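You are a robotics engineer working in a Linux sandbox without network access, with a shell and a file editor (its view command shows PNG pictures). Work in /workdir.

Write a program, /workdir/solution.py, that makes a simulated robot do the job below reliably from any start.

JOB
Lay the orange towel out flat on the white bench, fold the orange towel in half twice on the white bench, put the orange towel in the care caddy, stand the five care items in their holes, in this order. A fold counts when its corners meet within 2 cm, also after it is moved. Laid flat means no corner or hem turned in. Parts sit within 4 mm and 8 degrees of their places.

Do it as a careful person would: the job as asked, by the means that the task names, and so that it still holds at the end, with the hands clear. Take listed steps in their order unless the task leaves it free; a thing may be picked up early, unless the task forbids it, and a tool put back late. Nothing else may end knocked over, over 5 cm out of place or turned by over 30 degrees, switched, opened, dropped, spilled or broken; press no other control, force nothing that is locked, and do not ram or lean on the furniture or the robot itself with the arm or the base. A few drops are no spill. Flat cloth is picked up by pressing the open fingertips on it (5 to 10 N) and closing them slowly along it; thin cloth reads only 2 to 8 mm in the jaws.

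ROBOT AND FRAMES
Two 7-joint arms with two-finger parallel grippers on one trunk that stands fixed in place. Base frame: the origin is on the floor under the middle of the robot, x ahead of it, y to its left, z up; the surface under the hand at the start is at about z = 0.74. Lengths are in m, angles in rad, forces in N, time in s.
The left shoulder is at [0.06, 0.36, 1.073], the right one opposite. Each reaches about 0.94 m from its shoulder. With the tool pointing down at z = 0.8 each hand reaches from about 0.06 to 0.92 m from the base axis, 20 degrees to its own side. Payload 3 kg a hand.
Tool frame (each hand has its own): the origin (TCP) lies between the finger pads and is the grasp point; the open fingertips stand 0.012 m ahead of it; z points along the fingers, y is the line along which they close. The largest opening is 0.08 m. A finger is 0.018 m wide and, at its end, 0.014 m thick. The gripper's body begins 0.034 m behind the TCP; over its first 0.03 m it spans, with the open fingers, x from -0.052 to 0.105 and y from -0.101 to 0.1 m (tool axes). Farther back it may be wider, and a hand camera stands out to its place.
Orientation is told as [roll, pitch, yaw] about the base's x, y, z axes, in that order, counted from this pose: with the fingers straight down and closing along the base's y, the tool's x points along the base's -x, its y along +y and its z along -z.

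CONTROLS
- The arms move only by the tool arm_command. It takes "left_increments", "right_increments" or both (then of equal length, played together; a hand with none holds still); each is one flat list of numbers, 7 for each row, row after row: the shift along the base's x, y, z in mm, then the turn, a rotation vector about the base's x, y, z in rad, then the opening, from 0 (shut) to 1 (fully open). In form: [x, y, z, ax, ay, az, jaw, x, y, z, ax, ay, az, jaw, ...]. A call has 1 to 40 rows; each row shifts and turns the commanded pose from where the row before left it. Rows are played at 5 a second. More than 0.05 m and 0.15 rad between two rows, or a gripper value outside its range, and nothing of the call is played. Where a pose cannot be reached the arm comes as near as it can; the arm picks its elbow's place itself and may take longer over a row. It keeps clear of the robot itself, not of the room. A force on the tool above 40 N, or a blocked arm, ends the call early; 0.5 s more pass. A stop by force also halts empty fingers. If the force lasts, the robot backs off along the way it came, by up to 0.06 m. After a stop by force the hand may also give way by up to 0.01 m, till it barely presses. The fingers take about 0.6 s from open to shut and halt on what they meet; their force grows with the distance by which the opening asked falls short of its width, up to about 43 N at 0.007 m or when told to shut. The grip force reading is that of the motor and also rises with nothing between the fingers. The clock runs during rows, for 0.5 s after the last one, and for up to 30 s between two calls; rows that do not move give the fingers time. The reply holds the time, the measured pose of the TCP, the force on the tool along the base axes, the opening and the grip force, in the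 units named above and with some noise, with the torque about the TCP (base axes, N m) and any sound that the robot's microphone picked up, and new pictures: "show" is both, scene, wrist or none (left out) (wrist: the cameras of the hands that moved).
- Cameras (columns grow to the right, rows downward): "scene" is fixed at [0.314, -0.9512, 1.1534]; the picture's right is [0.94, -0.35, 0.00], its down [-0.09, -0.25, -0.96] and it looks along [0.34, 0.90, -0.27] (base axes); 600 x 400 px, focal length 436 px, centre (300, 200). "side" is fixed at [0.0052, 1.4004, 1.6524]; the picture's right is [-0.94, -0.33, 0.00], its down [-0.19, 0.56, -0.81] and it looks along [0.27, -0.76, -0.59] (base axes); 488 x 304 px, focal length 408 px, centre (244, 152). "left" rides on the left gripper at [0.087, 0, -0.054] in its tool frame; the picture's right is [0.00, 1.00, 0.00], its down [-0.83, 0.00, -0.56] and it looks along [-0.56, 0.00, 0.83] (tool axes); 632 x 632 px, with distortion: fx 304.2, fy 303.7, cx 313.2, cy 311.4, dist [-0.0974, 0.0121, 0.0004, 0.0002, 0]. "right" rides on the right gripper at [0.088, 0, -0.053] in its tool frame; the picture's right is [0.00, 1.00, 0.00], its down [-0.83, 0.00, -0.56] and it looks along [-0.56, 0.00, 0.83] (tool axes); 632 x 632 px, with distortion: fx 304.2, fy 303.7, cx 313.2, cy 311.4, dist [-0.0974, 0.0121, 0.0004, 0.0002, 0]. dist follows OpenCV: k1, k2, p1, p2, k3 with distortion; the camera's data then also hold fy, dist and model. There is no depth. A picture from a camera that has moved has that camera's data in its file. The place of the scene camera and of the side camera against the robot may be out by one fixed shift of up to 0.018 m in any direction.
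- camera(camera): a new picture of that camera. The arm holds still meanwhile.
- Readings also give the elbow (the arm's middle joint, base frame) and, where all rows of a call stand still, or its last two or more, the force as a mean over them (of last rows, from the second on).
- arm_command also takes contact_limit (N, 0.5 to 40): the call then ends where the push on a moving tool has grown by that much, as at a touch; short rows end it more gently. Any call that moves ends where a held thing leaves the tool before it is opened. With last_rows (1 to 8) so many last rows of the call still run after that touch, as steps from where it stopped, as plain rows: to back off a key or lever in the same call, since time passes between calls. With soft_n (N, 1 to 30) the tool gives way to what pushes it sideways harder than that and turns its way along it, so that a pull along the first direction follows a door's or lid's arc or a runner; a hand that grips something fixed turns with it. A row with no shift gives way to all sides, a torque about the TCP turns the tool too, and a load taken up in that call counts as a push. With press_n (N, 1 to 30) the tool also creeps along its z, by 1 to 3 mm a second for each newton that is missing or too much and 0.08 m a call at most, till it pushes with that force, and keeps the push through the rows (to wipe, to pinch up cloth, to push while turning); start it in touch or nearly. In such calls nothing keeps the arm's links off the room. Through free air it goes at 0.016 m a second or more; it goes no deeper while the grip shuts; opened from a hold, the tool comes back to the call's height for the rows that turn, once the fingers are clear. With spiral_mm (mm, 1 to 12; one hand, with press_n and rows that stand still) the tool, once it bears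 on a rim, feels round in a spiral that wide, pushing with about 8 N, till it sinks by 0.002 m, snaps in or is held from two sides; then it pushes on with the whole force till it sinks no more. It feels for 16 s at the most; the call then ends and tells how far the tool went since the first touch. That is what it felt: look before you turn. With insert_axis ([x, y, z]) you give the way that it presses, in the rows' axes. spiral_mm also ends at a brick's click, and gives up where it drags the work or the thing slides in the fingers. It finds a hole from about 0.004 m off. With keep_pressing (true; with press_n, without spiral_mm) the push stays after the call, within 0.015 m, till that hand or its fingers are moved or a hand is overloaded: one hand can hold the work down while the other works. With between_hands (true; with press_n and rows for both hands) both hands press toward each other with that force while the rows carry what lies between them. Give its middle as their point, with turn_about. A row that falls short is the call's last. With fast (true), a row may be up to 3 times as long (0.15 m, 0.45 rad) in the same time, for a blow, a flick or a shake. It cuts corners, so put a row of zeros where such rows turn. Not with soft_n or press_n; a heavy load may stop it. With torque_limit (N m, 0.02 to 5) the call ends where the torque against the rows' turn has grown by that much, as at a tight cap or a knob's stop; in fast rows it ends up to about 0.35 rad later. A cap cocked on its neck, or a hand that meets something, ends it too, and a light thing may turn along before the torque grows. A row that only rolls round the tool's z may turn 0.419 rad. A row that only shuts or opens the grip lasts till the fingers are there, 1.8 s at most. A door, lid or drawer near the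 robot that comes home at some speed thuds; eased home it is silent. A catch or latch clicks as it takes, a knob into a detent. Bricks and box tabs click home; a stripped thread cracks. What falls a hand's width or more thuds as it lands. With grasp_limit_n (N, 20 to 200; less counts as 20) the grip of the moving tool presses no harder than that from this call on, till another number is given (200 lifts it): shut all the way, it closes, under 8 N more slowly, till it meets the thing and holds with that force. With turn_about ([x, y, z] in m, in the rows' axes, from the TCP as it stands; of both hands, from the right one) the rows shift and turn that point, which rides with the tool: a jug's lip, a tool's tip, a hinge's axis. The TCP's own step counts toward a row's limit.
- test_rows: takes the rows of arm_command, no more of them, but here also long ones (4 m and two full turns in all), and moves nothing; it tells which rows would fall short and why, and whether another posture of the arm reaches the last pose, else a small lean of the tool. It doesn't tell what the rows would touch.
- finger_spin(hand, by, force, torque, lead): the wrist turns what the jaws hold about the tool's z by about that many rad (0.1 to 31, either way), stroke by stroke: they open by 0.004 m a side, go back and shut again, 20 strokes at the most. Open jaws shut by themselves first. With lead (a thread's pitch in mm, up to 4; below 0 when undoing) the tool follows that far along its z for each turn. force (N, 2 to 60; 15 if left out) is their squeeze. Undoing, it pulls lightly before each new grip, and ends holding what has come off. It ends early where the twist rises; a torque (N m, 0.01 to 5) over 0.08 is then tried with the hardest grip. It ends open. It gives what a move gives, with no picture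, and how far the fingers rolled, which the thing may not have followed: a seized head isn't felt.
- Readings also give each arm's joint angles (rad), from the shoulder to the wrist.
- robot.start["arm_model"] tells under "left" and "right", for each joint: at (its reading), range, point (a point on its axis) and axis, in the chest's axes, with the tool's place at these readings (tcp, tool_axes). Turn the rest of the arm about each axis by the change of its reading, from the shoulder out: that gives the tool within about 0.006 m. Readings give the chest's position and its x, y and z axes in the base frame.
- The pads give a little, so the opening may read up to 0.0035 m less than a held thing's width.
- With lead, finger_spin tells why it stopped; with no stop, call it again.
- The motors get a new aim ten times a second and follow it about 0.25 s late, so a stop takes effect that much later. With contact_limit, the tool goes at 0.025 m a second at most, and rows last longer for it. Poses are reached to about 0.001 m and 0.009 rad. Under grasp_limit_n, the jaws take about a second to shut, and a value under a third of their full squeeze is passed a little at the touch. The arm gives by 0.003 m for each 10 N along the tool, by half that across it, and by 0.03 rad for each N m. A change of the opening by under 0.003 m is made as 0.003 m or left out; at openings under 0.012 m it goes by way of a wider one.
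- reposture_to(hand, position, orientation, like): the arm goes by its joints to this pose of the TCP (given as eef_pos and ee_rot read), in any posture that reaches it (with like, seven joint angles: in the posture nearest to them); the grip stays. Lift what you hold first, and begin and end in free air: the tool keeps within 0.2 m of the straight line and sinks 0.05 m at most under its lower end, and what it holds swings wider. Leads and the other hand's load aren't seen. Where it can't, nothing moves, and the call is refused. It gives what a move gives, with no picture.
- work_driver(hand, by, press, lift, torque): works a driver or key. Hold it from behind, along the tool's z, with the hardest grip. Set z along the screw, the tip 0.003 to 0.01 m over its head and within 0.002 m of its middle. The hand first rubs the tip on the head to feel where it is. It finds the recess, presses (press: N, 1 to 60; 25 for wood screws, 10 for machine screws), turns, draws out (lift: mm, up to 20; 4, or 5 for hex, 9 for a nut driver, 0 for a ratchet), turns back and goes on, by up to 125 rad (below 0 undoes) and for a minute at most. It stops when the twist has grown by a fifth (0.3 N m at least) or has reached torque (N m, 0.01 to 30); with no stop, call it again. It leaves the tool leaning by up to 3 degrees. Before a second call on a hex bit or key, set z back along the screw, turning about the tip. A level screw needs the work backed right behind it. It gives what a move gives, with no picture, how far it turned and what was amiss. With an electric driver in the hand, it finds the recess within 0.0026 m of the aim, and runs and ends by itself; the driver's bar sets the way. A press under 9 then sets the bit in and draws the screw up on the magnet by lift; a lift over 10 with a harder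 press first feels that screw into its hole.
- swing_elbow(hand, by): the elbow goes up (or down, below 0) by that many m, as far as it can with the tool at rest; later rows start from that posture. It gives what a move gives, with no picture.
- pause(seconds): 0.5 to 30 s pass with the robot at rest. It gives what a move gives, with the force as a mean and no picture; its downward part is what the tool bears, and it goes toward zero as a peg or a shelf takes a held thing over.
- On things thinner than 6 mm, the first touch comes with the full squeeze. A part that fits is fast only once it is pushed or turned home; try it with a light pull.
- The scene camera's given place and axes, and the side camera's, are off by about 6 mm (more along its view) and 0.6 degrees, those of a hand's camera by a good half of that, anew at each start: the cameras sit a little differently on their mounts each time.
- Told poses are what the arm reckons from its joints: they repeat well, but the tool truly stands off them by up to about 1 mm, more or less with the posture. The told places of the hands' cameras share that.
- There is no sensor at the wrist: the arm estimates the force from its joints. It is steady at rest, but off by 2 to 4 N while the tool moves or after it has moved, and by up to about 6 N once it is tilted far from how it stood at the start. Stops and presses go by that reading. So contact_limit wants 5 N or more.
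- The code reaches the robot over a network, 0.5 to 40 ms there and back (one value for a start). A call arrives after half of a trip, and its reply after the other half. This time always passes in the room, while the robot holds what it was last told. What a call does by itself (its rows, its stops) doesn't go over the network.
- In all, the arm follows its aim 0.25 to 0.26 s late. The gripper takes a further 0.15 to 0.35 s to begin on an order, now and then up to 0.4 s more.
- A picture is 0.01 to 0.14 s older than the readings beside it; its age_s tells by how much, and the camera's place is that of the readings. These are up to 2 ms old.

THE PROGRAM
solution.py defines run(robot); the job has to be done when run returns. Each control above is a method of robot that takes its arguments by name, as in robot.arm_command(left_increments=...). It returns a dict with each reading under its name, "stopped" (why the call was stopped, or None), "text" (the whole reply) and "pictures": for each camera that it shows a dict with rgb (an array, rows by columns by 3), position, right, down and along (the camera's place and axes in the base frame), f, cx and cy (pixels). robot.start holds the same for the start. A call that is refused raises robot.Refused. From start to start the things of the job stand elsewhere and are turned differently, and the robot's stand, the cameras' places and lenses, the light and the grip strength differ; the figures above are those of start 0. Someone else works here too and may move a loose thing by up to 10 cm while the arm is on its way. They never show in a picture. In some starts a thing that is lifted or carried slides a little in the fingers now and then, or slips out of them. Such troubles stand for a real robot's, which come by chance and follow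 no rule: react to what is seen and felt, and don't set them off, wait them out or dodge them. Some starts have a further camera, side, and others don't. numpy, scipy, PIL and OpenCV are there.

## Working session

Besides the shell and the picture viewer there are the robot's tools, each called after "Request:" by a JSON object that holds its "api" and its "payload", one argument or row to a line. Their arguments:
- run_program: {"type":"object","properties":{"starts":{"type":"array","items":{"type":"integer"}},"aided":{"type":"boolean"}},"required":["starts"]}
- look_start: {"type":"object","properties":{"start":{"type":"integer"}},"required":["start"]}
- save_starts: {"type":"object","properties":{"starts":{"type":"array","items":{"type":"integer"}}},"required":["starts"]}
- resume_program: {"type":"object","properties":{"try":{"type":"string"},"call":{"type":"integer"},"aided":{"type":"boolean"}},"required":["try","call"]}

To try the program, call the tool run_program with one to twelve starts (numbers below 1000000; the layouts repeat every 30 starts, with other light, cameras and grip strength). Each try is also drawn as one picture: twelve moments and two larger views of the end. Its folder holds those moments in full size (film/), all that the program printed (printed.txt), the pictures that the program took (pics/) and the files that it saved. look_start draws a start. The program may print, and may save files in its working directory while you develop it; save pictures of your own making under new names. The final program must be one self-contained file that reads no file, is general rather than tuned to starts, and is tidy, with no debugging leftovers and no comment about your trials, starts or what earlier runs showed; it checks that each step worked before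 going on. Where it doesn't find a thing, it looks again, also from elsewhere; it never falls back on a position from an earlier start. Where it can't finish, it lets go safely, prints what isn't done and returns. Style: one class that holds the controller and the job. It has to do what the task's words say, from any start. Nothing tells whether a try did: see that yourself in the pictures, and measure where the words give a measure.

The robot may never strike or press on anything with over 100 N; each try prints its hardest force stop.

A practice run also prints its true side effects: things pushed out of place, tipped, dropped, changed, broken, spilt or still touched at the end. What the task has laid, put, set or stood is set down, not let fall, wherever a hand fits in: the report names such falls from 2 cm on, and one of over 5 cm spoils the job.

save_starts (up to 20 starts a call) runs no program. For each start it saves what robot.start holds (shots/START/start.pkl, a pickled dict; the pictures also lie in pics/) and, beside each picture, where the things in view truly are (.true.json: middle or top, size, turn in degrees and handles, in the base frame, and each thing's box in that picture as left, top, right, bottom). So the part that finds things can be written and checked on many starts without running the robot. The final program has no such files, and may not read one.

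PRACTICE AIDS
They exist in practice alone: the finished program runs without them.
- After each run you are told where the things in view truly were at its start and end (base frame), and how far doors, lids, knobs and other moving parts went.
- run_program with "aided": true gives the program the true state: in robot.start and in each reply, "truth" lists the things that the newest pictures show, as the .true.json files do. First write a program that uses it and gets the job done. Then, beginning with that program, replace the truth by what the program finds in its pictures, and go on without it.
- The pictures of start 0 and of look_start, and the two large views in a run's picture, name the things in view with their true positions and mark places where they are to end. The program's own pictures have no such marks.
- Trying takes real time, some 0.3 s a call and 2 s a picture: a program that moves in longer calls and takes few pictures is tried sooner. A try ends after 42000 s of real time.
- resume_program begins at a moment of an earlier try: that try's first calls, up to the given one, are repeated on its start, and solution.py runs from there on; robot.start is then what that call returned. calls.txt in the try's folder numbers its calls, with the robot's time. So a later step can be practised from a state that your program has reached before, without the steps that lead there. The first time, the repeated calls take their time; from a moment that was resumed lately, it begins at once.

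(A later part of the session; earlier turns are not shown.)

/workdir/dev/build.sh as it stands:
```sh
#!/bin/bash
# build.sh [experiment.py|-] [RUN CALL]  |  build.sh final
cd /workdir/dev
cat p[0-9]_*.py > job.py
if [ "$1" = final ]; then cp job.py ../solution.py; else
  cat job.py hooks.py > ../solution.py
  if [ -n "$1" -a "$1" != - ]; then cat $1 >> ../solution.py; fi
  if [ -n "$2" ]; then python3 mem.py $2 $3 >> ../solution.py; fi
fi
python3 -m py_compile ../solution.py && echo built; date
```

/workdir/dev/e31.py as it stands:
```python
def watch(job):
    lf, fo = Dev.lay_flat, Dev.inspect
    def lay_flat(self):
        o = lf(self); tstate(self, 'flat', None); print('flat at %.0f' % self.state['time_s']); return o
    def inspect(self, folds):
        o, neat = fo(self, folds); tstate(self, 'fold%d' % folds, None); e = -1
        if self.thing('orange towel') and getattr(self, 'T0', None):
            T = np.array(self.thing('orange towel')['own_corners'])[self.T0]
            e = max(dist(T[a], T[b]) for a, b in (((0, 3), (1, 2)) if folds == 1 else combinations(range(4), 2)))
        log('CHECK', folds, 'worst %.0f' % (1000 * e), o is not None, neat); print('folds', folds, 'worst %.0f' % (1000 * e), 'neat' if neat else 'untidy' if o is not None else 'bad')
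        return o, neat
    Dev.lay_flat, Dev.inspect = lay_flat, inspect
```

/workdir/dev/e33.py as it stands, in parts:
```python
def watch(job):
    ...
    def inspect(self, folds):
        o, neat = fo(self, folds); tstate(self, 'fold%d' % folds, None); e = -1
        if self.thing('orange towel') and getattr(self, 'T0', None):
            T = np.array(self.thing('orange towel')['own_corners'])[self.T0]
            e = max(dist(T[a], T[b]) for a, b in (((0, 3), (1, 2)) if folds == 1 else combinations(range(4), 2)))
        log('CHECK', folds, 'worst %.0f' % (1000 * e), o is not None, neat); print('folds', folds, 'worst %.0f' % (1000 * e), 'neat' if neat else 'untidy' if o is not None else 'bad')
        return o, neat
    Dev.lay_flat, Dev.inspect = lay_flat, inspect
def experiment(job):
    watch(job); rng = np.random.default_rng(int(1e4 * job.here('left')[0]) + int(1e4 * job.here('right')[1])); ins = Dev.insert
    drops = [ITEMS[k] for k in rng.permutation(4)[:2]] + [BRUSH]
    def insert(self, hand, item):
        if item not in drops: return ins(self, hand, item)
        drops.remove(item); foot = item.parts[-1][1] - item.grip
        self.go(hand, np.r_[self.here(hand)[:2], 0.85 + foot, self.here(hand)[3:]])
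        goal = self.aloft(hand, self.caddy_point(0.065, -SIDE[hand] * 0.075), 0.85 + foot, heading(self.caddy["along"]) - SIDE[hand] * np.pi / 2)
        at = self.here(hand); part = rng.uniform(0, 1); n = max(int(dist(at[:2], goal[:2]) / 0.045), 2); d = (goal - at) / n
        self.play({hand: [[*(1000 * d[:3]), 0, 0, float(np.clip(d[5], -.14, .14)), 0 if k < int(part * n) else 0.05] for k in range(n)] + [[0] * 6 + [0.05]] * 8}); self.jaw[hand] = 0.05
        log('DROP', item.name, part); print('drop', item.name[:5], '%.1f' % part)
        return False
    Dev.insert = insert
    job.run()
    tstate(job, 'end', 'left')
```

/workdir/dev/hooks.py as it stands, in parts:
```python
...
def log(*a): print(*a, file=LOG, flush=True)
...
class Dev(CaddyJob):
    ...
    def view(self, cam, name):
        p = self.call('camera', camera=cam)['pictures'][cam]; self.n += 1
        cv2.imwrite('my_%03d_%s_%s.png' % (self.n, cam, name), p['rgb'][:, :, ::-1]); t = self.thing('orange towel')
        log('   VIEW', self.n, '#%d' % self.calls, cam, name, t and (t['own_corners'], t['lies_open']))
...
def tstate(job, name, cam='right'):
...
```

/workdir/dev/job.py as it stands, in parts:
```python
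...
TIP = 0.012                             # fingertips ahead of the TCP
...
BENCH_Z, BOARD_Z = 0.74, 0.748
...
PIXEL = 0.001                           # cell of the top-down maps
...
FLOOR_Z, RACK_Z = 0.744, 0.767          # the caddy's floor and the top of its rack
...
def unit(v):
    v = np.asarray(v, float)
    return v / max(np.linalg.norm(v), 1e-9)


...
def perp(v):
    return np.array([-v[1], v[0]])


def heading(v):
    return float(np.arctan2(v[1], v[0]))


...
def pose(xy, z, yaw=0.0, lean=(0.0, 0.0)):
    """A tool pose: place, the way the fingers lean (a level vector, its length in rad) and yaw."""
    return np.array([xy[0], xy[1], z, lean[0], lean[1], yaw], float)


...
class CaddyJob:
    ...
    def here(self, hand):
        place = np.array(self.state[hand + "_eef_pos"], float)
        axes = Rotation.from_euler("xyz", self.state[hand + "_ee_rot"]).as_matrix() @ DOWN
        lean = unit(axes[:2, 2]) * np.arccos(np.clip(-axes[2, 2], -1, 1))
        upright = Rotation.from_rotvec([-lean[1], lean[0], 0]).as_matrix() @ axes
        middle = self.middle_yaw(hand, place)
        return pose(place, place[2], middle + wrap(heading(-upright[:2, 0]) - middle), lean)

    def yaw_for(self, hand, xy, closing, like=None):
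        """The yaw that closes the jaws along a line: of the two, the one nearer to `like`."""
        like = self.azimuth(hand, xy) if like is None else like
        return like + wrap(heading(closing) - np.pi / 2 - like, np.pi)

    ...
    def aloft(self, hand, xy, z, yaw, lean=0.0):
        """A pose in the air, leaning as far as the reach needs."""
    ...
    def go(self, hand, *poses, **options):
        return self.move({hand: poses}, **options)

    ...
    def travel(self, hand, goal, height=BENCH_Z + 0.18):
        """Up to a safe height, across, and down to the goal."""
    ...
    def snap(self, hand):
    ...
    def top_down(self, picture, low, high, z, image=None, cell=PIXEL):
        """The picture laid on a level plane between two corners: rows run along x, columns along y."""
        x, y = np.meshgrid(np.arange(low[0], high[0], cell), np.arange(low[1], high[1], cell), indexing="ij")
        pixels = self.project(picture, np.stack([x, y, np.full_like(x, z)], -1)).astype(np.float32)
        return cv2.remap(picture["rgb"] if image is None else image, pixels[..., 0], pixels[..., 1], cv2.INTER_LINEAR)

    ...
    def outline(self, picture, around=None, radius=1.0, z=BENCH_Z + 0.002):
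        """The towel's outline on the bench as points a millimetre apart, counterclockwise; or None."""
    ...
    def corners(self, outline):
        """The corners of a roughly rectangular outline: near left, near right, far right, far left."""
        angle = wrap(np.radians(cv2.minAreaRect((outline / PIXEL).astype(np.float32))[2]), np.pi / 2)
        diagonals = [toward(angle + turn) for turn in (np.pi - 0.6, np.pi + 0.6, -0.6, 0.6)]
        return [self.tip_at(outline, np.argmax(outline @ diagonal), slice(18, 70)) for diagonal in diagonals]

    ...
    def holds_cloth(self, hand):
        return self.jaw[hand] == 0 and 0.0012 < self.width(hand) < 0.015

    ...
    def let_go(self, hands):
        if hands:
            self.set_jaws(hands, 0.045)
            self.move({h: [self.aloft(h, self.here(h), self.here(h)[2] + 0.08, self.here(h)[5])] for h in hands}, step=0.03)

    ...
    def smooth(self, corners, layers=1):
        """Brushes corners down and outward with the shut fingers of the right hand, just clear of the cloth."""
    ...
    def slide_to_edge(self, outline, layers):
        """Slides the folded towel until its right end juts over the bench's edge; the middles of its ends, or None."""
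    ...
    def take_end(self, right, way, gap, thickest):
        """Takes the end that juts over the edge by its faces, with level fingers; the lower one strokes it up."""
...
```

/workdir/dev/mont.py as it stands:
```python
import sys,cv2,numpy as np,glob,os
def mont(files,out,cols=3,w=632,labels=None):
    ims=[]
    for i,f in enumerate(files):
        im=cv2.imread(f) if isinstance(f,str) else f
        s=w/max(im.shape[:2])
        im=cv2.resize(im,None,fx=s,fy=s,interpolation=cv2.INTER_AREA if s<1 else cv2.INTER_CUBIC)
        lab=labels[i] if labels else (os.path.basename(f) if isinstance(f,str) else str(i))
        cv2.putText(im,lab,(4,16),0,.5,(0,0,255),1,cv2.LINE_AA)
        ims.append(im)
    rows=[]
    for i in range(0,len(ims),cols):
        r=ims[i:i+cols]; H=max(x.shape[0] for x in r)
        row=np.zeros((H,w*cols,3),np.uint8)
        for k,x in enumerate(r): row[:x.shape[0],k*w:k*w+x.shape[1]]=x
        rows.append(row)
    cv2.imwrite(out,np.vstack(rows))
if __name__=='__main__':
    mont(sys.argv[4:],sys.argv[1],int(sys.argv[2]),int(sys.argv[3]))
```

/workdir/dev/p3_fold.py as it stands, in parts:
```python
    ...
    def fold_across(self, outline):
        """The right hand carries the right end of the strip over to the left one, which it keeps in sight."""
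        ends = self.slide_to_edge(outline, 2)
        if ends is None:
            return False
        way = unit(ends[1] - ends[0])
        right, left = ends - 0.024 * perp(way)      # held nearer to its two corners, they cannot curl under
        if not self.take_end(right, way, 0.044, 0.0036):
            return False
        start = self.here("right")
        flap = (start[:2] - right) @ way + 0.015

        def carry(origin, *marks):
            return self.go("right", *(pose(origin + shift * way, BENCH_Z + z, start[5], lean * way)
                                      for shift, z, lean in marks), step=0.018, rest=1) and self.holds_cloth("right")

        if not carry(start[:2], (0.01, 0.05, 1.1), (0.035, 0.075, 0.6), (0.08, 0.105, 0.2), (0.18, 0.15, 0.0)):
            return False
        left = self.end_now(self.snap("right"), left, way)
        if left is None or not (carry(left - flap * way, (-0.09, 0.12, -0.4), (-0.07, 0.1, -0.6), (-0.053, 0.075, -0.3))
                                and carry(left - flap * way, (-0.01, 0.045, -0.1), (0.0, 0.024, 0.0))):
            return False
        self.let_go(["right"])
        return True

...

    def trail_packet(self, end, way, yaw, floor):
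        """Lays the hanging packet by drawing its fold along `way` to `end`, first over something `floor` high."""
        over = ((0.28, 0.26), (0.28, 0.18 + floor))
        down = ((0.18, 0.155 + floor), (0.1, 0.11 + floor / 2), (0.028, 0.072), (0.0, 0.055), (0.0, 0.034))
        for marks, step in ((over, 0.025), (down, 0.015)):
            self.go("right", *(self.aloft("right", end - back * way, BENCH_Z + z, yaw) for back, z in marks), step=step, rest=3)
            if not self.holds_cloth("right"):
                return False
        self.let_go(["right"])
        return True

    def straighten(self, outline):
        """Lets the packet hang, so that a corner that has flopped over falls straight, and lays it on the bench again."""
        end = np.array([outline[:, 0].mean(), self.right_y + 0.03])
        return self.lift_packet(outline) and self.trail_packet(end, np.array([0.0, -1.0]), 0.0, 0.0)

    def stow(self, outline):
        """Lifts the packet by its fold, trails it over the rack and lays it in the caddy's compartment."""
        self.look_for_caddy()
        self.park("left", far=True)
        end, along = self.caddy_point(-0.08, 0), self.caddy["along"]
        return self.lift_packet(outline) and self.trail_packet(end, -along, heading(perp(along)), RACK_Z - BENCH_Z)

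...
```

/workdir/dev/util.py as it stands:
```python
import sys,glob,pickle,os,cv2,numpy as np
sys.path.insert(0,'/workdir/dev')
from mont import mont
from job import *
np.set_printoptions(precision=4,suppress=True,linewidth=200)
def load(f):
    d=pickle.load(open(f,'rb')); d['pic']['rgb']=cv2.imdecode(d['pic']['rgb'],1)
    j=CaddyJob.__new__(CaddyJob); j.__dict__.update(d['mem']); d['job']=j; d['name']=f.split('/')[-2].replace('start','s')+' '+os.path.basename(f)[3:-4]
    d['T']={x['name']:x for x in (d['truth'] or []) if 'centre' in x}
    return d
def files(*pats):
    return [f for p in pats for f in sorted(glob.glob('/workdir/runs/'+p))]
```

```bash
cd /workdir/dev; cat t25.py; ls ../ | head -30; ls -d ../*/064* 2>/dev/null | head -20
```

```text
import sys
from util import *
tiles = []
for f in files(*[a + '*/my_*_inspect.pkl' for a in sys.argv[2:]]):
    d = load(f); p = d['pic']; j = d['job']
    if abs(d['poses']['right'][2] - 1.01) > 0.02: continue
    T = np.array(d['T']['orange towel']['own_corners'])
    kind = 2 if np.ptp(T[:, 1]) > 0.2 else 6 if T[:, 1].mean() > j.wall_y() else 4
    if kind != int(sys.argv[1]): continue
    c = d['poses']['right'][:2] - [0.06, 0]; half = np.array([0.12, 0.22 if kind == 2 else 0.12]); low = c - half
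    v = j.top_down(p, low, c + half, 0.74 + 0.0015 * kind).copy()
    shade = np.log(v[..., 0].astype(np.float32) + 4)
    dark = cv2.GaussianBlur(shade, (0, 0), 3) - cv2.GaussianBlur(shade, (0, 0), 0.8)
    dark *= cv2.distanceTransform(j.orange(v).astype(np.uint8), cv2.DIST_L2, 3) > 6
    g = np.clip(128 + dark * 3000, 0, 255).astype(np.uint8)
    v = np.hstack([v[::-1, ::-1], np.dstack([g] * 3)[::-1, ::-1]])
    v = np.ascontiguousarray(v); cv2.putText(v, d['name'][4:12], (2, 12), 0, 0.4, (0, 0, 0)); tiles.append(v[:240, :int(4000 * half[1])])
n = 2 if sys.argv[1] == '2' else 3
print(len(tiles)); tiles = tiles[:12]; tiles += [tiles[0] * 0] * (-len(tiles) % n)
cv2.imwrite('/workdir/v/a.png', np.vstack([np.hstack(tiles[i:i + n]) for i in range(0, len(tiles), n)])[:, :, ::-1])
__pycache__
dev
pics
runs
shots
solution.py
start0
v
../runs/064_start480
../runs/064_start481
../runs/064_start482
../runs/064_start483
../runs/064_start486
../runs/064_start490
../runs/064_start493
../runs/064_start494
../runs/064_start496
../runs/064_start498
../runs/064_start500
../runs/064_start501
```

```bash
cd /workdir/runs; tail -22 064_start490/log.txt | cut -c1-200; echo ------; grep -n "> stand \|> insert\|DROP\|< close_on\|> set_down" 064_start498/log.txt | tail; tail -14 064_start498/log.txt | cut -c1-200; cat 064_start490/printed.txt | tail -3
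```

```text
> stand cedar 
      #607 t=1310.5 l[ 0.478  0.085  0.895 -0.001  0.001 -0.782] F[0.4, -0.1, 1.0] w0.0558 g0  Q [ 1.05  0.17 -0.46  2.39  0.13  0.6  -0.29]
   PIC 102 #608 left look_at_item ([[0.573, 0.02, 0.754], [0.567, 0.021, 0.754], [0.569, 0.024, 0.747], [0.572, 0.022, 0.753]], 0.27)
< fit_edges ([0.416 0.149], 0.0000, 0.7233)
> close_on left cedar [0.416 0.149 0.796 0.    0.    0.   ] 
      #609 t=1312.6 l[ 0.415  0.149  0.827  0.007 -0.002 -0.   ] F[0.9, -1.1, 1.7] w0.0558 g0  Q [ 1.06  0.17 -0.48  2.68  0.24  0.31  0.36]
      #610 t=1314.8 l[ 0.416  0.148  0.797 -0.002  0.004 -0.002] F[1.5, -0.1, 1.3] w0.0558 g0 {'contact_limit': 7} Q [ 1.02  0.28 -0.39  2.64  0.42  0.26  0.23]
      #611 t=1316.1 l[ 0.416  0.148  0.797 -0.002  0.002 -0.002] F[1.3, 0.0, 1.5] w0.0320 g43  Q [ 1.02  0.28 -0.39  2.64  0.42  0.26  0.23]
      #612 t=1317.2 l[ 0.416  0.148  0.831 -0.002  0.004 -0.002] F[-1.7, -0.7, -0.4] w0.0320 g43  Q [ 1.1   0.16 -0.52  2.67  0.23  0.34  0.37]
< close_on True t=1317 #612 real=2854
      #613 t=1318.1 l[ 0.416  0.149  0.899 -0.002  0.004 -0.002] F[0.6, -1.0, -0.4] w0.0320 g43  Q [ 1.12 -0.09 -0.6   2.68 -0.1   0.55  0.61]
> set_down left 0.0850 
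      #614 t=1322.9 l[ 0.391 -0.249  0.955  0.004 -0.003 -2.642] F[1.0, 0.7, 1.2] w0.0320 g43  Q [ 1.25  0.56 -0.22  1.58  0.14  1.   -1.65]
      #615 t=1324.2 l[ 0.392 -0.247  0.845 -0.002  0.007 -2.641] F[-1.2, 0.4, 0.5] w0.0320 g43  Q [ 1.23  0.73 -0.19  1.61  0.17  0.83 -1.67]
      #616 t=1326.5 l[ 0.392 -0.247  0.806 -0.003  0.009 -2.639] F[1.6, 0.2, 0.0] w0.0320 g42 {'contact_limit': 6} Q [ 1.22  0.8  -0.17  1.6   0.18  0.77 -1.67]
      #617 t=1327.9 l[ 0.392 -0.247  0.806 -0.003  0.009 -2.639] F[1.3, 0.2, 0.3] w0.0460 g0  Q [ 1.22  0.8  -0.17  1.6   0.18  0.77 -1.67]
      #618 t=1329.6 l[ 0.392 -0.247  0.905 -0.003  0.009 -2.639] F[0.6, 0.2, 0.2] w0.0460 g0  Q [ 1.24  0.63 -0.2   1.6   0.15  0.93 -1.65]
< set_down None t=1330 #618 real=2869
      #619 t=1334.5 l[ 0.419  0.66   1.101  0.002 -0.005  0.002] F[0.4, -1.4, 0.5] w0.0800 g0  Q [ 0.32 -0.44 -0.91  2.26 -0.37  1.19 -0.4 ]
      #620 t=1335.5 l[ 0.419  0.66   1.101  0.002 -0.002 -0.002] F[0.6, 0.0, 1.2] w0.0800 g0 {'hand': 'left', 'position': [0.4191, 0.6596, 1.1007], 'like': [0.6954773743621956, -0.3, 0.0, 2.3, 0.0, 1.
STATE end L [-6  1  0]=6 R [-3  2 -6]=7 in [ 2  3 -7]=8 out [-1  2 -1]=2 z [13  6 12 13] w 80.0 80.0 | [0.567 0.021 0.569 0.024 0.572 0.022 0.573 0.02 ]
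END {mount: {left: [-0.001  0.001  0.002], right: [-0.001 -0.003  0.002]}, near_x: 0.2920, right_y: -0.6070, caddy: {middle: [ 0.496 -0.049], along: [1.    0.004]}}
------
371:> stand green 
383:< close_on False t=559 #276 real=1253
393:> stand green 
402:< close_on True t=574 #288 real=1269
< fit_edges ([0.542 0.346], 0.0000, 0.8421)
> close_on left green [ 0.542  0.346  0.835  0.     0.    -0.785] 
      #285 t=570.0 l[ 0.542  0.347  0.865 -0.005 -0.002 -0.787] F[-0.4, -0.1, -1.0] w0.0425 g0  Q [-0.09  0.18  0.11  2.46 -0.04  0.51 -0.74]
      #286 t=572.1 l[ 0.542  0.346  0.835  0.001  0.001 -0.787] F[-1.4, 0.3, -1.1] w0.0425 g0 {'contact_limit': 7} Q [-0.08  0.26  0.1   2.46 -0.06  0.42 -0.72]
      #287 t=573.4 l[ 0.542  0.346  0.835  0.003 -0.    -0.787] F[-1.4, 0.2, -0.9] w0.0183 g24  Q [-0.08  0.26  0.1   2.46 -0.06  0.42 -0.72]
      #288 t=574.5 l[ 0.541  0.347  0.87   0.001  0.001 -0.787] F[0.1, 1.3, -2.5] w0.0183 g24  Q [-0.09  0.17  0.11  2.46 -0.04  0.51 -0.73]
< close_on True t=574 #288 real=1269
      #289 t=575.5 l[ 0.541  0.346  0.937  0.003 -0.    -0.787] F[0.4, -0.5, -1.1] w0.0000 g18  Q [-0.09  0.01  0.12  2.44 -0.    0.68 -0.76]
      TEXT ['stopped in row 2 (left hand): the held thing left the tool; the commanded pose is now the measured one']
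      #290 t=576.9 l[ 0.542  0.346  0.937  0.003 -0.    -0.787] F[-0.2, -0.3, -0.9] w0.0450 g0  Q [-0.09  0.01  0.12  2.44 -0.    0.68 -0.76]
      #291 t=578.0 l[ 0.541  0.347  1.017  0.003 -0.    -0.787] F[-0.5, 2.3, -2.1] w0.0450 g0  Q [-0.09 -0.13  0.11  2.37  0.02  0.9  -0.77]
      #292 t=580.8 l[ 0.42   0.659  1.1   -0.002 -0.     0.002] F[-0.2, 1.0, -2.3] w0.0797 g0  Q [-0.44 -0.27 -0.23  2.28 -0.07  1.12 -0.64]
STATE end L [-3 -5  1]=6 R [-7 -6 -3]=10 in [-5  6 -5]=9 out [-1  7 -1]=7 z [11  6  9 10] w 79.7 80.0 | [0.574 0.213 0.569 0.219 0.576 0.225 0.577 0.218]
END {mount: {left: [0.001 0.003 0.006], right: [-0.001 -0.003  0.002]}, near_x: 0.2950, right_y: -0.4080, caddy: {middle: [0.498 0.153], along: [1.    0.004]}}
folds 2 worst 11 neat
folds 2 worst 9 neat
Not done: stand the care items in their holes (row 1 steps farther than a row can; nothing moved).
```

```bash
cd /workdir/dev; python3 t25.py 4 064_start480 064_start481 064_start486
```

```text
21
```

View /workdir/v/a.png

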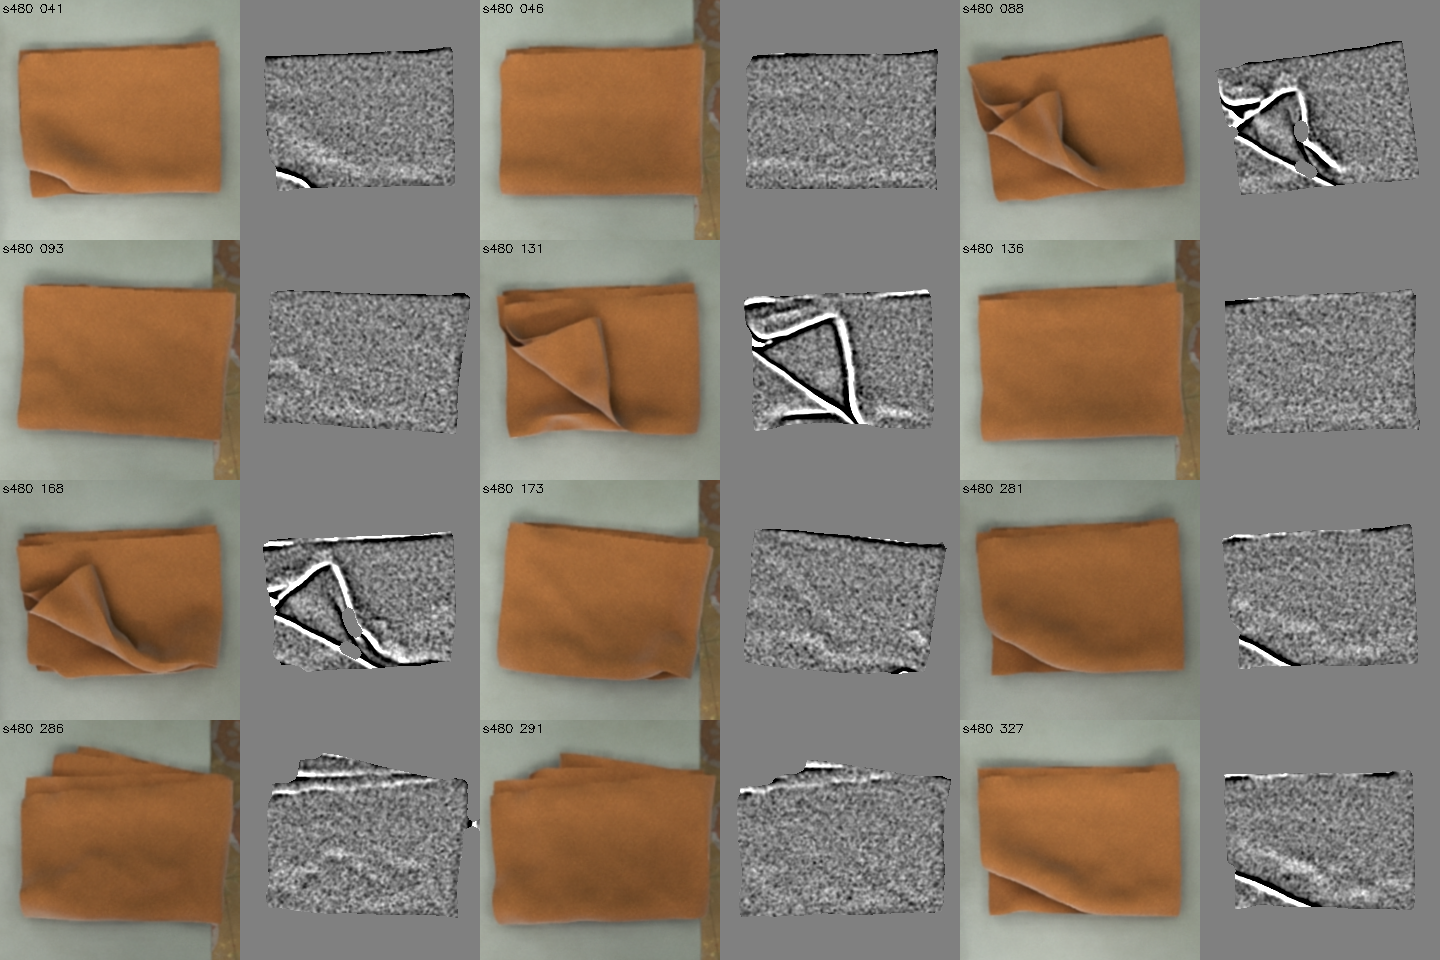

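```bash
cd /workdir/runs; for s in 480 481 486 490 496 501; do echo == $s; grep -n -m1 -B3 "^> straighten" 064_start$s/log.txt | grep -o "real=.*\|#[0-9]* real.*\|STATE.*|" | cut -c1-150; done; awk '/^> straighten/{f=1} f{print} /^< straighten/{exit}' 064_start480/log.txt | cut -c1-130 | tail -12
```

```text
== 480
#252 real=1159
STATE fold2 L [-4 -1 -2]=5 R [-5 -5  2]=7 in [-1  4  5]=6 out [0 8 1]=8 z [0 5 3 2] w 79.5 80.0 |
== 481
#182 real=861
STATE fold2 L [-4 -3 -1]=5 R [-1 -2 18]=18 in [ 0  9 19]=21 out [-3  8  0]=9 z [ 0 19  1  1] w 79.7 79.9 |
== 486
#183 real=836
STATE fold2 L [-4 -2 -2]=5 R [ 0 -1  2]=2 in [-1 -2 12]=12 out [-5 -3  8]=10 z [ 0 12 10  2] w 79.9 79.9 |
== 490
#170 real=801
STATE fold2 L [-6 -4 -1]=7 R [-5  5 -1]=7 in [-8  2 14]=16 out [-9 -7 14]=18 z [ 0 14 15  1] w 80.0 80.0 |
== 496
#241 real=1245
STATE fold2 L [-3 -1 -1]=3 R [-5 -1 14]=15 in [-6 -2 18]=19 out [-4 -2  3]=5 z [ 0 18  4  1] w 79.6 79.6 |
== 501
#170 real=767
STATE fold2 L [-10  -1  -6]=12 R [-8 -1 -2]=8 in [-2  0  8]=8 out [-4  0  4]=6 z [ 0  8 10  6] w 79.7 80.1 |
      #270 t=582.1 r[ 0.509 -0.421  0.751 -0.066  1.566  0.042] F[2.5, -2.3, 0.4] w0.0557 g0 {'contact_limit': 8} Q [-0.58  1.    
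      #271 t=583.5 r[ 0.508 -0.424  0.77  -0.066  1.566  0.04 ] F[3.2, -1.9, 0.4] w0.0557 g0  Q [-0.59  0.95  0.03  1.86  0.98  1.
      #272 t=584.8 r[ 0.508 -0.424  0.748 -0.077  1.567  0.048] F[2.9, -1.6, 0.8] w0.0117 g0  Q [-0.59  1.01  0.03  1.81  0.97  1.
      #273 t=590.5 r[ 0.508 -0.424  0.748 -0.077  1.567  0.048] F[2.9, -1.6, 0.8] w0.0061 g10  Q [-0.59  1.01  0.03  1.81  0.97  1
< take_end True t=590 #273 real=1255
      #274 t=594.5 r[ 0.503 -0.304  1.    -0.002  0.003  0.051] F[0.6, -2.4, -0.2] w0.0048 g21  Q [ 0.   -0.21  0.12  2.5   0.04  
< lift_packet True t=594 #274 real=1279
      #275 t=598.2 r[ 0.494 -0.096  0.92   0.004 -0.002 -0.004] F[1.2, -0.5, -0.1] w0.0048 g21  Q [ 0.18  0.12  0.36  2.36 -0.07  
      #276 t=604.4 r[ 0.493 -0.376  0.774  0.003  0.    -0.   ] F[1.2, -1.1, 1.3] w0.0048 g21  Q [-0.13  0.36  0.07  2.58 -0.13  0
      #277 t=605.9 r[ 0.493 -0.376  0.774  0.003  0.    -0.   ] F[1.1, -1.1, 0.1] w0.0448 g0  Q [-0.13  0.36  0.07  2.58 -0.13  0.
      #278 t=607.1 r[ 0.493 -0.375  0.854  0.     0.002  0.   ] F[1.2, -1.1, -2.0] w0.0448 g0  Q [-0.18  0.1   0.14  2.62 -0.03  0
< straighten True t=607 #278 real=1336
```

```bash
cd /workdir/dev; cat mem.py; cat e31.py | tail -8; cat flow.sh; cat util.py
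```

```text
import sys,glob,pickle
# mem.py RUN CALL : memory of the last picture taken up to that call
run,call=sys.argv[1],int(sys.argv[2]); best=None
for f in sorted(glob.glob('/workdir/runs/%s/my_*.pkl'%run)):
    m=pickle.load(open(f,'rb'))['mem']
    if best is None or m['calls']<=call: best=m
print('MEM = %r\nCALLS = %d'%(pickle.dumps(best),call))
    def inspect(self, folds):
        o, neat = fo(self, folds); tstate(self, 'fold%d' % folds, None); e = -1
        if self.thing('orange towel') and getattr(self, 'T0', None):
            T = np.array(self.thing('orange towel')['own_corners'])[self.T0]
            e = max(dist(T[a], T[b]) for a, b in (((0, 3), (1, 2)) if folds == 1 else combinations(range(4), 2)))
        log('CHECK', folds, 'worst %.0f' % (1000 * e), o is not None, neat); print('folds', folds, 'worst %.0f' % (1000 * e), 'neat' if neat else 'untidy' if o is not None else 'bad')
        return o, neat
    Dev.lay_flat, Dev.inspect = lay_flat, inspect
#!/bin/bash
# flow.sh RUN : one line per start with the steps and their outcomes
for d in /workdir/runs/$1*; do echo -n "$(basename $d | cut -d_ -f2): "; grep -E "^< |TEXT" $d/log.txt | grep -vE "calibrate|hem_line|find_|lies_flat F|fit_edges|open_out|take_diag|Move|allow" | awk '/TEXT/{if(/force/)printf "!F "; else if(/left the tool/)printf "!L "; else printf "!%s ",$2 $3 $4; next} {n=$2; r=$3; c=$(NF-1); if(n=="near_hem"||n=="next_corner"||n=="lies_on_top") printf "%s%s ",(n=="lies_on_top"?"top":substr(n,1,4)),(r=="None"||r=="False"?"-":"+"); else printf "%s%s%s ",n,(r=="False"?"-":""),c}'; echo; done
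import sys,glob,pickle,os,cv2,numpy as np
sys.path.insert(0,'/workdir/dev')
from mont import mont
from job import *
np.set_printoptions(precision=4,suppress=True,linewidth=200)
def load(f):
    d=pickle.load(open(f,'rb')); d['pic']['rgb']=cv2.imdecode(d['pic']['rgb'],1)
    j=CaddyJob.__new__(CaddyJob); j.__dict__.update(d['mem']); d['job']=j; d['name']=f.split('/')[-2].replace('start','s')+' '+os.path.basename(f)[3:-4]
    d['T']={x['name']:x for x in (d['truth'] or []) if 'centre' in x}
    return d
def files(*pats):
    return [f for p in pats for f in sorted(glob.glob('/workdir/runs/'+p))]
```

```bash
cd /workdir/dev; python3 - <<'E'
s=open('p3_fold.py').read()
old=s[s.index('    def trail_packet'):s.index('    def straighten')]
new='''    def trail_packet(self, end, way, yaw):
        """Lays the hanging packet by drawing its fold along `way` to `end`; it is under way when its ends touch."""
        over = ((0.28, 0.26), (0.28, 0.207))
        down = ((0.18, 0.182), (0.1, 0.123), (0.028, 0.072), (0.0, 0.055), (0.0, 0.034))
        for marks, step in ((over, 0.025), (down, 0.015)):
            self.go("right", *(self.aloft("right", end - back * way, BENCH_Z + z, yaw) for back, z in marks), step=step, rest=3)
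            if not self.holds_cloth("right"):
                return False
        self.let_go(["right"])
        return True

'''
s=s.replace(old,new).replace('np.array([0.0, -1.0]), 0.0, 0.0)','np.array([0.0, -1.0]), 0.0)').replace('heading(perp(along)), RACK_Z - BENCH_Z)','heading(perp(along)))').replace('@ way + 0.015','@ way + 0.0165')
open('p3_fold.py','w').write(s)
E
cat > e34.py <<'E'
exec(open('/dev/null').read()) if 0 else None
E
python3 - <<'E'
s=open('/workdir/dev/e33.py').read()
w=s[:s.index('def experiment')]
open('/workdir/dev/watch.txt','w').write(w)
open('/workdir/dev/e34.py','w').write(w+'''def experiment(job):
    watch(job)
    o, neat = job.inspect(2)
    for _ in range(2):
        job.straighten(o); o, neat = job.inspect(2)
    job.smooth(job.corners(o)[3:], 4)
    job.stow(o); job.inspect(2)
''')
E
./build.sh e34.py 064_start490 170
```

```text
built
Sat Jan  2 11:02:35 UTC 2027
```

Request:
{"api": "resume_program", "payload": {
  "try": "064_start490",
  "call": 170,
  "aided": true
}}

```text
start 490: the program ran to its end; ended at 567 s after 100 calls; force stops 0; side effects: none; picture: runs/065_start490/film.png
truly, at the start (base frame, m): orange towel middle [0.576, -0.363, 0.762], its own corners [[0.627, -0.463, 0.745], [0.567, -0.425, 0.741], [0.592, -0.228, 0.755], [0.555, -0.412, 0.761]], 23% lying open; white bench top [0.69, -0.021, 0.74], turned 90.0 degrees; care caddy top [0.465, -0.046, 0.744], turned 90.0 degrees; green solution bottle middle [0.542, 0.149, 0.794], turned -90.0 degrees; mini whitener bottle middle [0.335, 0.105, 0.788], turned 180.0 degrees; round dauber brush middle [0.602, 0.149, 0.79], turned -90.0 degrees; suede eraser middle [0.478, 0.149, 0.779], turned -90.0 degrees; cedar block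 middle [0.416, 0.149, 0.775], turned -90.0 degrees; stock board middle [0.48, 0.149, 0.744], turned -90.0 degrees; care caddy middle [0.495, -0.046, 0.758], turned -90.0 degrees; folded grey shorts middle [0.486, 0.379, 0.764], turned -89.0 degrees; folded black shorts middle [0.478, 0.376, 0.748], turned -91.0 degrees
truly, at the end (base frame, m): orange towel middle [0.49, -0.048, 0.749], its own corners [[0.589, 0.028, 0.753], [0.585, 0.022, 0.753], [0.586, 0.014, 0.772], [0.552, 0.027, 0.755]], 25% lying open; white bench top [0.69, -0.021, 0.74], turned 90.0 degrees; care caddy top [0.465, -0.046, 0.744], turned 90.0 degrees; green solution bottle middle [0.542, 0.149, 0.794], turned -90.0 degrees; mini whitener bottle middle [0.335, 0.105, 0.788], turned 180.0 degrees; round dauber brush middle [0.602, 0.149, 0.79], turned -90.0 degrees; suede eraser middle [0.478, 0.149, 0.779], turned -90.0 degrees; cedar block middle [0.416, 0.149, 0.775], turned -90.0 degrees; care caddy middle [0.495, -0.046, 0.758], turned -90.0 degrees; stock board middle [0.48, 0.149, 0.744], turned -90.0 degrees; folded grey shorts middle [0.486, 0.379, 0.764], turned -89.0 degrees; folded black shorts middle [0.478, 0.376, 0.748], turned -91.0 degrees
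folds 2 worst 19 untidy
folds 2 worst 20 neat
folds 2 worst 46 neat
folds 2 worst 40 untidy
```

```bash
cd /workdir/dev; grep STATE ../runs/065*/log.txt | cut -c1-200; python3 t25.py 4 065; cp ../v/a.png ../v/b.png; python3 t25.py 6 065; python3 -c "
import cv2,numpy as np
a=cv2.imread('/workdir/v/b.png');b=cv2.imread('/workdir/v/a.png');cv2.imwrite('/workdir/v/a.png',np.vstack([a,b]))"; ls ../runs/065*/ ../runs/065*/film | head -70 | tr '\n' ' '
```

```text
STATE fold2 L [-6 -4 -1]=7 R [-5  5 -1]=7 in [-8  2 14]=16 out [-9 -7 14]=18 z [ 0 14 15  1] w 80.0 80.0 | [ 0.556 -0.235  0.548 -0.233  0.553 -0.238  0.562 -0.231]
STATE fold2 L [ -2 -13   0]=13 R [2 4 3]=5 in [ 3 15 13]=20 out [-1 -2 10]=10 z [ 0 13 10  0] w 80.0 80.0 | [ 0.561 -0.433  0.564 -0.418  0.562 -0.422  0.563 -0.42 ]
STATE fold2 L [ -2 -38   0]=38 R [3 1 3]=4 in [17 42 10]=46 out [12  3  7]=14 z [ 0 10  7  0] w 80.0 80.0 | [ 0.55  -0.457  0.567 -0.415  0.564 -0.416  0.552 -0.419]
STATE fold2 L [-34  13 -17]=40 R [4 6 0]=7 in [37  1 -2]=37 out [ -1   8 -19]=21 z [14 12 12 31] w 80.0 80.0 | [0.552 0.027 0.589 0.028 0.585 0.022 0.586 0.014]
3
1
../runs/065_start490/: calls.txt film film.png log.txt my_001_r_inspect.pkl my_002_r_inspect.pkl my_003_r_slide_to_edge.pkl my_004_r_slide_to_edge.pkl my_005_r_slide_to_edge.pkl my_006_r_inspect.pkl my_007_r_inspect.pkl my_008_r_slide_to_edge.pkl my_009_r_slide_to_edge.pkl my_010_r_slide_to_edge.pkl my_011_r_inspect.pkl my_012_r_inspect.pkl my_013_l_look_for_caddy.pkl my_014_r_slide_to_edge.pkl my_015_r_slide_to_edge.pkl my_016_r_slide_to_edge.pkl my_017_r_inspect.pkl my_018_r_inspect.pkl pics printed.txt solution.py  ../runs/065_start490/film: 00_0s.png 01_25s.png 02_49s.png 03_72s.png 04_101s.png 05_131s.png 06_185s.png 07_245s.png 08_304s.png 09_376s.png 10_473s.png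 11_567s.png 
```

View /workdir/v/a.png

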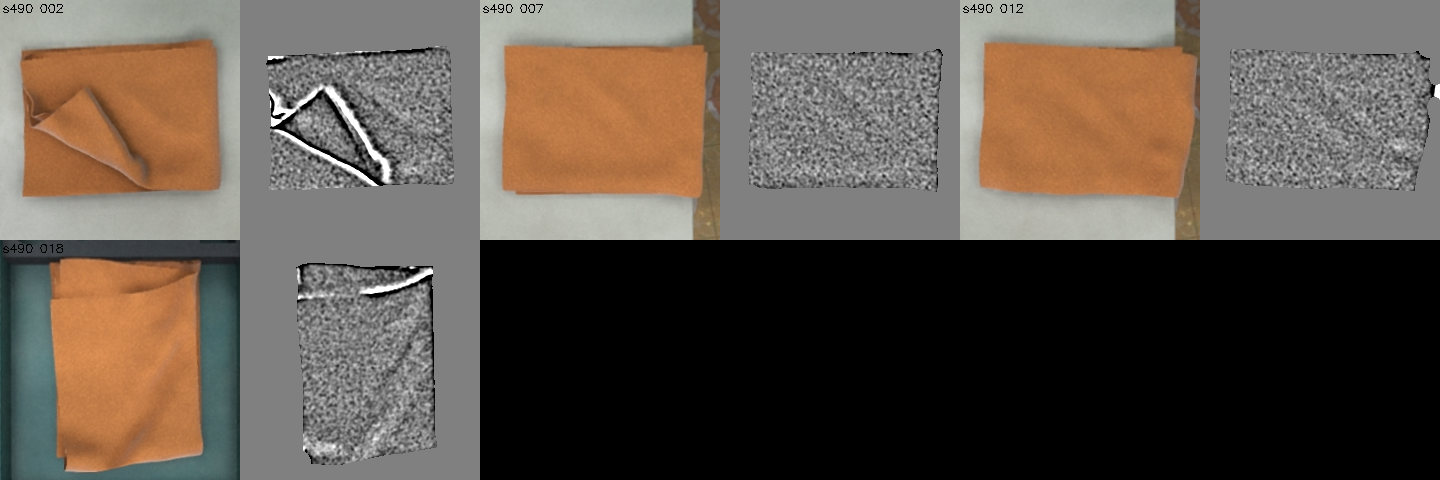

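```bash
cd /workdir/dev; cp watch.txt e34.py; cat >> e34.py <<'E'
def experiment(job):
    watch(job)
    o, neat = job.inspect(2)
    for rep in range(2):
        ends = job.slide_to_edge(o, 4); tstate(job, 'slid', 'scene')
        way = unit(ends[1] - ends[0])
        job.take_end(ends[0], way, 0.056, 0.015); tstate(job, 'taken', 'scene'); job.view('scene', 'taken')
        at = job.here("right")
        job.go("right", *(pose(at[:2] + shift * way, BENCH_Z + z, at[5], lean * way) for shift, z, lean in ((0.0, 0.05, 1.1), (0.04, 0.16, 0.3), (0.12, 0.26, 0.0))), step=0.02, rest=4)
        tstate(job, 'hang', 'scene'); job.view('scene', 'hang')
        end = np.array([o[:, 0].mean(), job.right_y + 0.03]); way = np.array([0, -1.0])
        for back, z in ((0.28, 0.26), (0.28, 0.207), (0.18, 0.182), (0.1, 0.123), (0.028, 0.072), (0.0, 0.055), (0.0, 0.034)):
            job.go('right', job.aloft('right', end - back * way, BENCH_Z + z, 0.0), step=0.015); tstate(job, 'at%.3f' % z, 'scene')
        job.view('scene', 'down')
        job.let_go(['right']); job.view('scene', 'free')
        o, neat = job.inspect(2)
E
./build.sh e34.py 064_start490 170
```

```text
built
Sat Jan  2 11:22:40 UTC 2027
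```

Request:
{"api": "resume_program", "payload": {
  "try": "064_start490",
  "call": 170,
  "aided": true
}}

```text
start 490: the program ran to its end; ended at 497 s after 102 calls; force stops 0; side effects: none; picture: runs/066_start490/film.png
truly, at the start (base frame, m): orange towel middle [0.576, -0.363, 0.762], its own corners [[0.627, -0.463, 0.745], [0.567, -0.425, 0.741], [0.592, -0.228, 0.755], [0.555, -0.412, 0.761]], 23% lying open; white bench top [0.69, -0.021, 0.74], turned 90.0 degrees; care caddy top [0.465, -0.046, 0.744], turned 90.0 degrees; green solution bottle middle [0.542, 0.149, 0.794], turned -90.0 degrees; mini whitener bottle middle [0.335, 0.105, 0.788], turned 180.0 degrees; round dauber brush middle [0.602, 0.149, 0.79], turned -90.0 degrees; suede eraser middle [0.478, 0.149, 0.779], turned -90.0 degrees; cedar block middle [0.416, 0.149, 0.775], turned -90.0 degrees; stock board middle [0.48, 0.149, 0.744], turned -90.0 degrees; care caddy middle [0.495, -0.046, 0.758], turned -90.0 degrees; folded grey shorts middle [0.486, 0.379, 0.764], turned -89.0 degrees; folded black shorts middle [0.478, 0.376, 0.748], turned -91.0 degrees
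truly, at the end (base frame, m): orange towel middle [0.492, -0.519, 0.747], its own corners [[0.569, -0.417, 0.75], [0.561, -0.415, 0.748], [0.55, -0.42, 0.741], [0.558, -0.456, 0.741]], 26% lying open; white bench top [0.69, -0.021, 0.74], turned 90.0 degrees; care caddy top [0.465, -0.046, 0.744], turned 90.0 degrees; green solution bottle middle [0.542, 0.149, 0.794], turned -90.0 degrees; mini whitener bottle middle [0.335, 0.105, 0.788], turned 180.0 degrees; round dauber brush middle [0.602, 0.149, 0.79], turned -90.0 degrees; suede eraser middle [0.478, 0.149, 0.779], turned -90.0 degrees; cedar block middle [0.416, 0.149, 0.775], turned -90.0 degrees; folded grey shorts middle [0.486, 0.379, 0.764], turned -89.0 degrees; folded black shorts middle [0.478, 0.376, 0.748], turned -91.0 degrees; stock board middle [0.48, 0.149, 0.744], turned -90.0 degrees
folds 2 worst 19 untidy
folds 2 worst 20 neat
folds 2 worst 42 neat
```

```bash
cd /workdir/dev; grep STATE ../runs/066*/log.txt | cut -c7-200 | sed 's/out .*z \[/z [/'; ls ../runs/066*/*.png
```

```text
fold2 L [-6 -4 -1]=7 R [-5  5 -1]=7 in [-8  2 14]=16 z [ 0 14 15  1] w 80.0 80.0 | [ 0.556 -0.235  0.548 -0.233  0.553 -0.238  0.562 -0.231]
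slid L [-6 -4 -1]=7 R [-4  3  0]=5 in [-6  0 14]=15 z [ 0 14 14  1] w 80.0 80.0 | [ 0.566 -0.432  0.56  -0.432  0.564 -0.435  0.572 -0.428]
taken L [-6 -4 -1]=7 R [-4  3  0]=5 in [-6  0 13]=14 z [ 0 13 13  1] w 80.0 4.0 | [ 0.566 -0.432  0.56  -0.432  0.564 -0.435  0.572 -0.428]
hang L [-5  2  5]=7 R [ 1  8 -2]=8 in [-2 40  4]=40 z [67 71 73 62] w 80.0 3.6 | [ 0.57  -0.511  0.568 -0.471  0.567 -0.479  0.575 -0.513]
at0.260 L [-5  3  5]=8 R [ 2  9 -3]=10 in [ 2 39  2]=39 z [68 70 73 63] w 80.0 3.6 | [ 0.557 -0.314  0.559 -0.275  0.557 -0.284  0.562 -0.317]
at0.207 L [-5  2  6]=8 R [ 1 10 -3]=10 in [ 1 39  2]=39 z [15 17 20  9] w 80.0 3.6 | [ 0.557 -0.312  0.558 -0.273  0.557 -0.283  0.562 -0.314]
at0.182 L [ -6 -11   0]=13 R [ 1  8 -6]=10 in [ 6 20  2]=21 z [0 2 8 0] w 80.0 3.6 | [ 0.559 -0.374  0.565 -0.354  0.564 -0.362  0.565 -0.363]
at0.123 L [ -6 -11  -1]=13 R [0 8 1]=8 in [ 6 17 10]=21 z [ 0 10  9  1] w 80.0 3.6 | [ 0.558 -0.38   0.564 -0.363  0.564 -0.371  0.564 -0.369]
at0.072 L [ -6 -10  -1]=12 R [1 7 2]=7 in [ 6 15 12]=20 z [ 0 12 10  1] w 80.0 3.6 | [ 0.56  -0.412  0.566 -0.397  0.565 -0.404  0.566 -0.402]
at0.055 L [ -5 -10  -1]=11 R [2 6 2]=7 in [ 6 14 13]=20 z [ 0 13 11  1] w 80.0 3.6 | [ 0.56  -0.433  0.566 -0.419  0.564 -0.425  0.565 -0.423]
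at0.034 L [ -5 -11  -1]=12 R [1 7 3]=8 in [ 5 16 13]=21 z [ 0 13 10  1] w 80.0 3.6 | [ 0.56  -0.433  0.565 -0.417  0.564 -0.424  0.565 -0.422]
fold2 L [ -5 -11  -1]=12 R [1 6 3]=7 in [ 5 15 13]=20 z [ 0 13 10  1] w 80.0 80.0 | [ 0.56  -0.433  0.565 -0.418  0.564 -0.424  0.565 -0.422]
slid L [ -6 -10  -1]=12 R [1 6 3]=7 in [ 6 14 13]=20 z [ 0 13 10  1] w 80.0 80.0 | [ 0.559 -0.451  0.565 -0.437  0.564 -0.443  0.565 -0.441]
taken L [ -6 -11  -1]=13 R [ 4 -2  1]=5 in [ 9  8 11]=16 z [ 0 11 10  1] w 80.0 6.8 | [ 0.558 -0.453  0.567 -0.445  0.563 -0.443  0.564 -0.442]
hang L [ 5 -4 26]=27 R [8 7 7]=13 in [ 18  27 -11]=34 z [86 75 68 60] w 80.0 3.4 | [ 0.551 -0.525  0.569 -0.498  0.561 -0.505  0.546 -0.521]
at0.260 L [ 5 -5 26]=27 R [8 4 7]=11 in [ 18  27 -10]=34 z [87 77 70 61] w 80.0 3.4 | [ 0.55  -0.309  0.568 -0.282  0.56  -0.286  0.545 -0.304]
at0.207 L [ 6 -4 26]=27 R [8 5 7]=12 in [ 18  26 -11]=33 z [34 23 16  8] w 80.0 3.4 | [ 0.551 -0.319  0.569 -0.293  0.561 -0.298  0.545 -0.315]
at0.182 L [-15 -54   6]=56 R [ 7 -3  1]=8 in [35 58  1]=68 z [6 7 6 0] w 80.0 3.4 | [ 0.539 -0.421  0.574 -0.363  0.567 -0.36   0.554 -0.367]
at0.123 L [  0 -47   0]=47 R [ 7 -3  2]=8 in [20 49  8]=54 z [0 8 6 0] w 80.0 3.4 | [ 0.555 -0.414  0.575 -0.365  0.568 -0.362  0.555 -0.367]
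at0.072 L [  6 -38   0]=38 R [ 7 -3  1]=8 in [13 39  8]=42 z [0 8 7 0] w 80.0 3.4 | [ 0.56  -0.441  0.573 -0.402  0.566 -0.399  0.554 -0.403]
at0.055 L [  8 -36   0]=37 R [ 7 -3  2]=8 in [11 38  9]=41 z [0 9 7 0] w 80.0 3.4 | [ 0.558 -0.458  0.569 -0.42   0.562 -0.417  0.55  -0.422]
at0.034 L [  8 -36   0]=37 R [ 8 -2  2]=8 in [11 39  9]=42 z [0 9 7 0] w 80.0 3.4 | [ 0.558 -0.456  0.569 -0.417  0.561 -0.415  0.55  -0.42 ]
fold2 L [  8 -36   0]=37 R [ 8 -2  2]=8 in [11 39  9]=42 z [0 9 7 0] w 80.0 79.8 | [ 0.558 -0.456  0.569 -0.417  0.561 -0.415  0.55  -0.42 ]
../runs/066_start490/film.png
../runs/066_start490/my_006_scene_taken.png
../runs/066_start490/my_007_scene_hang.png
../runs/066_start490/my_008_scene_down.png
../runs/066_start490/my_009_scene_free.png
../runs/066_start490/my_015_scene_taken.png
../runs/066_start490/my_016_scene_hang.png
../runs/066_start490/my_017_scene_down.png
../runs/066_start490/my_018_scene_free.png
```

```bash
cd /workdir/dev; cp watch.txt e35.py; cat >> e35.py <<'E'
def marks(self, picture, outline, z, margin):
    low, high = outline.min(0) - 0.01, outline.max(0) + 0.01
    shade = np.log(self.top_down(picture, low, high, z)[..., 0].astype(np.float32) + 4)
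    lines = np.abs(cv2.GaussianBlur(shade, (0, 0), 2.5) - cv2.GaussianBlur(shade, (0, 0), 1.2))
    cloth = cv2.fillPoly(np.zeros(shade.shape, np.uint8), [np.rint((outline - low)[:, ::-1] / PIXEL).astype(np.int32)], 1)
    inside = PIXEL * cv2.distanceTransform(cloth, cv2.DIST_L2, 3) > margin
    return low + PIXEL * np.argwhere(inside & (lines > max(0.035, 8 * np.median(lines[inside]))))
def experiment(job):
    watch(job)
    for h in (0.010, 0.008, 0.007):
        o, neat = job.inspect(2)
        if neat: break
        m = marks(job, job.snap('right'), o, BENCH_Z + 0.012, 0.013)
        corner = job.corners(o)[0]['apex']; inward = job.corners(o)[0]['inward']
        tip = m[np.argmax((m - corner) @ unit(inward + [0.3, 0]))]; log('TIP', tip, corner)
        way = unit(corner - tip); z = BENCH_Z + TIP + h
        job.jaw['right'] = 0.0
        yaw = job.yaw_for('right', tip, perp(way), 1.0)
        job.travel('right', pose(tip - 0.02 * way, z + 0.03, yaw), BENCH_Z + 0.1)
        job.go('right', pose(tip - 0.02 * way, z, yaw), step=0.012); job.view('scene', 'a')
        job.go('right', pose((tip + corner) / 2, z + 0.003, yaw), step=0.012); job.view('scene', 'b')
        job.go('right', pose(corner - 0.01 * way, z + 0.003, yaw), pose(corner - 0.01 * way, z + 0.03, yaw), step=0.012); job.view('scene', 'c')
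    else: job.inspect(2)
E
./build.sh e35.py 064_start490 170
```

```text
built
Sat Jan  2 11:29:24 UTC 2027
```

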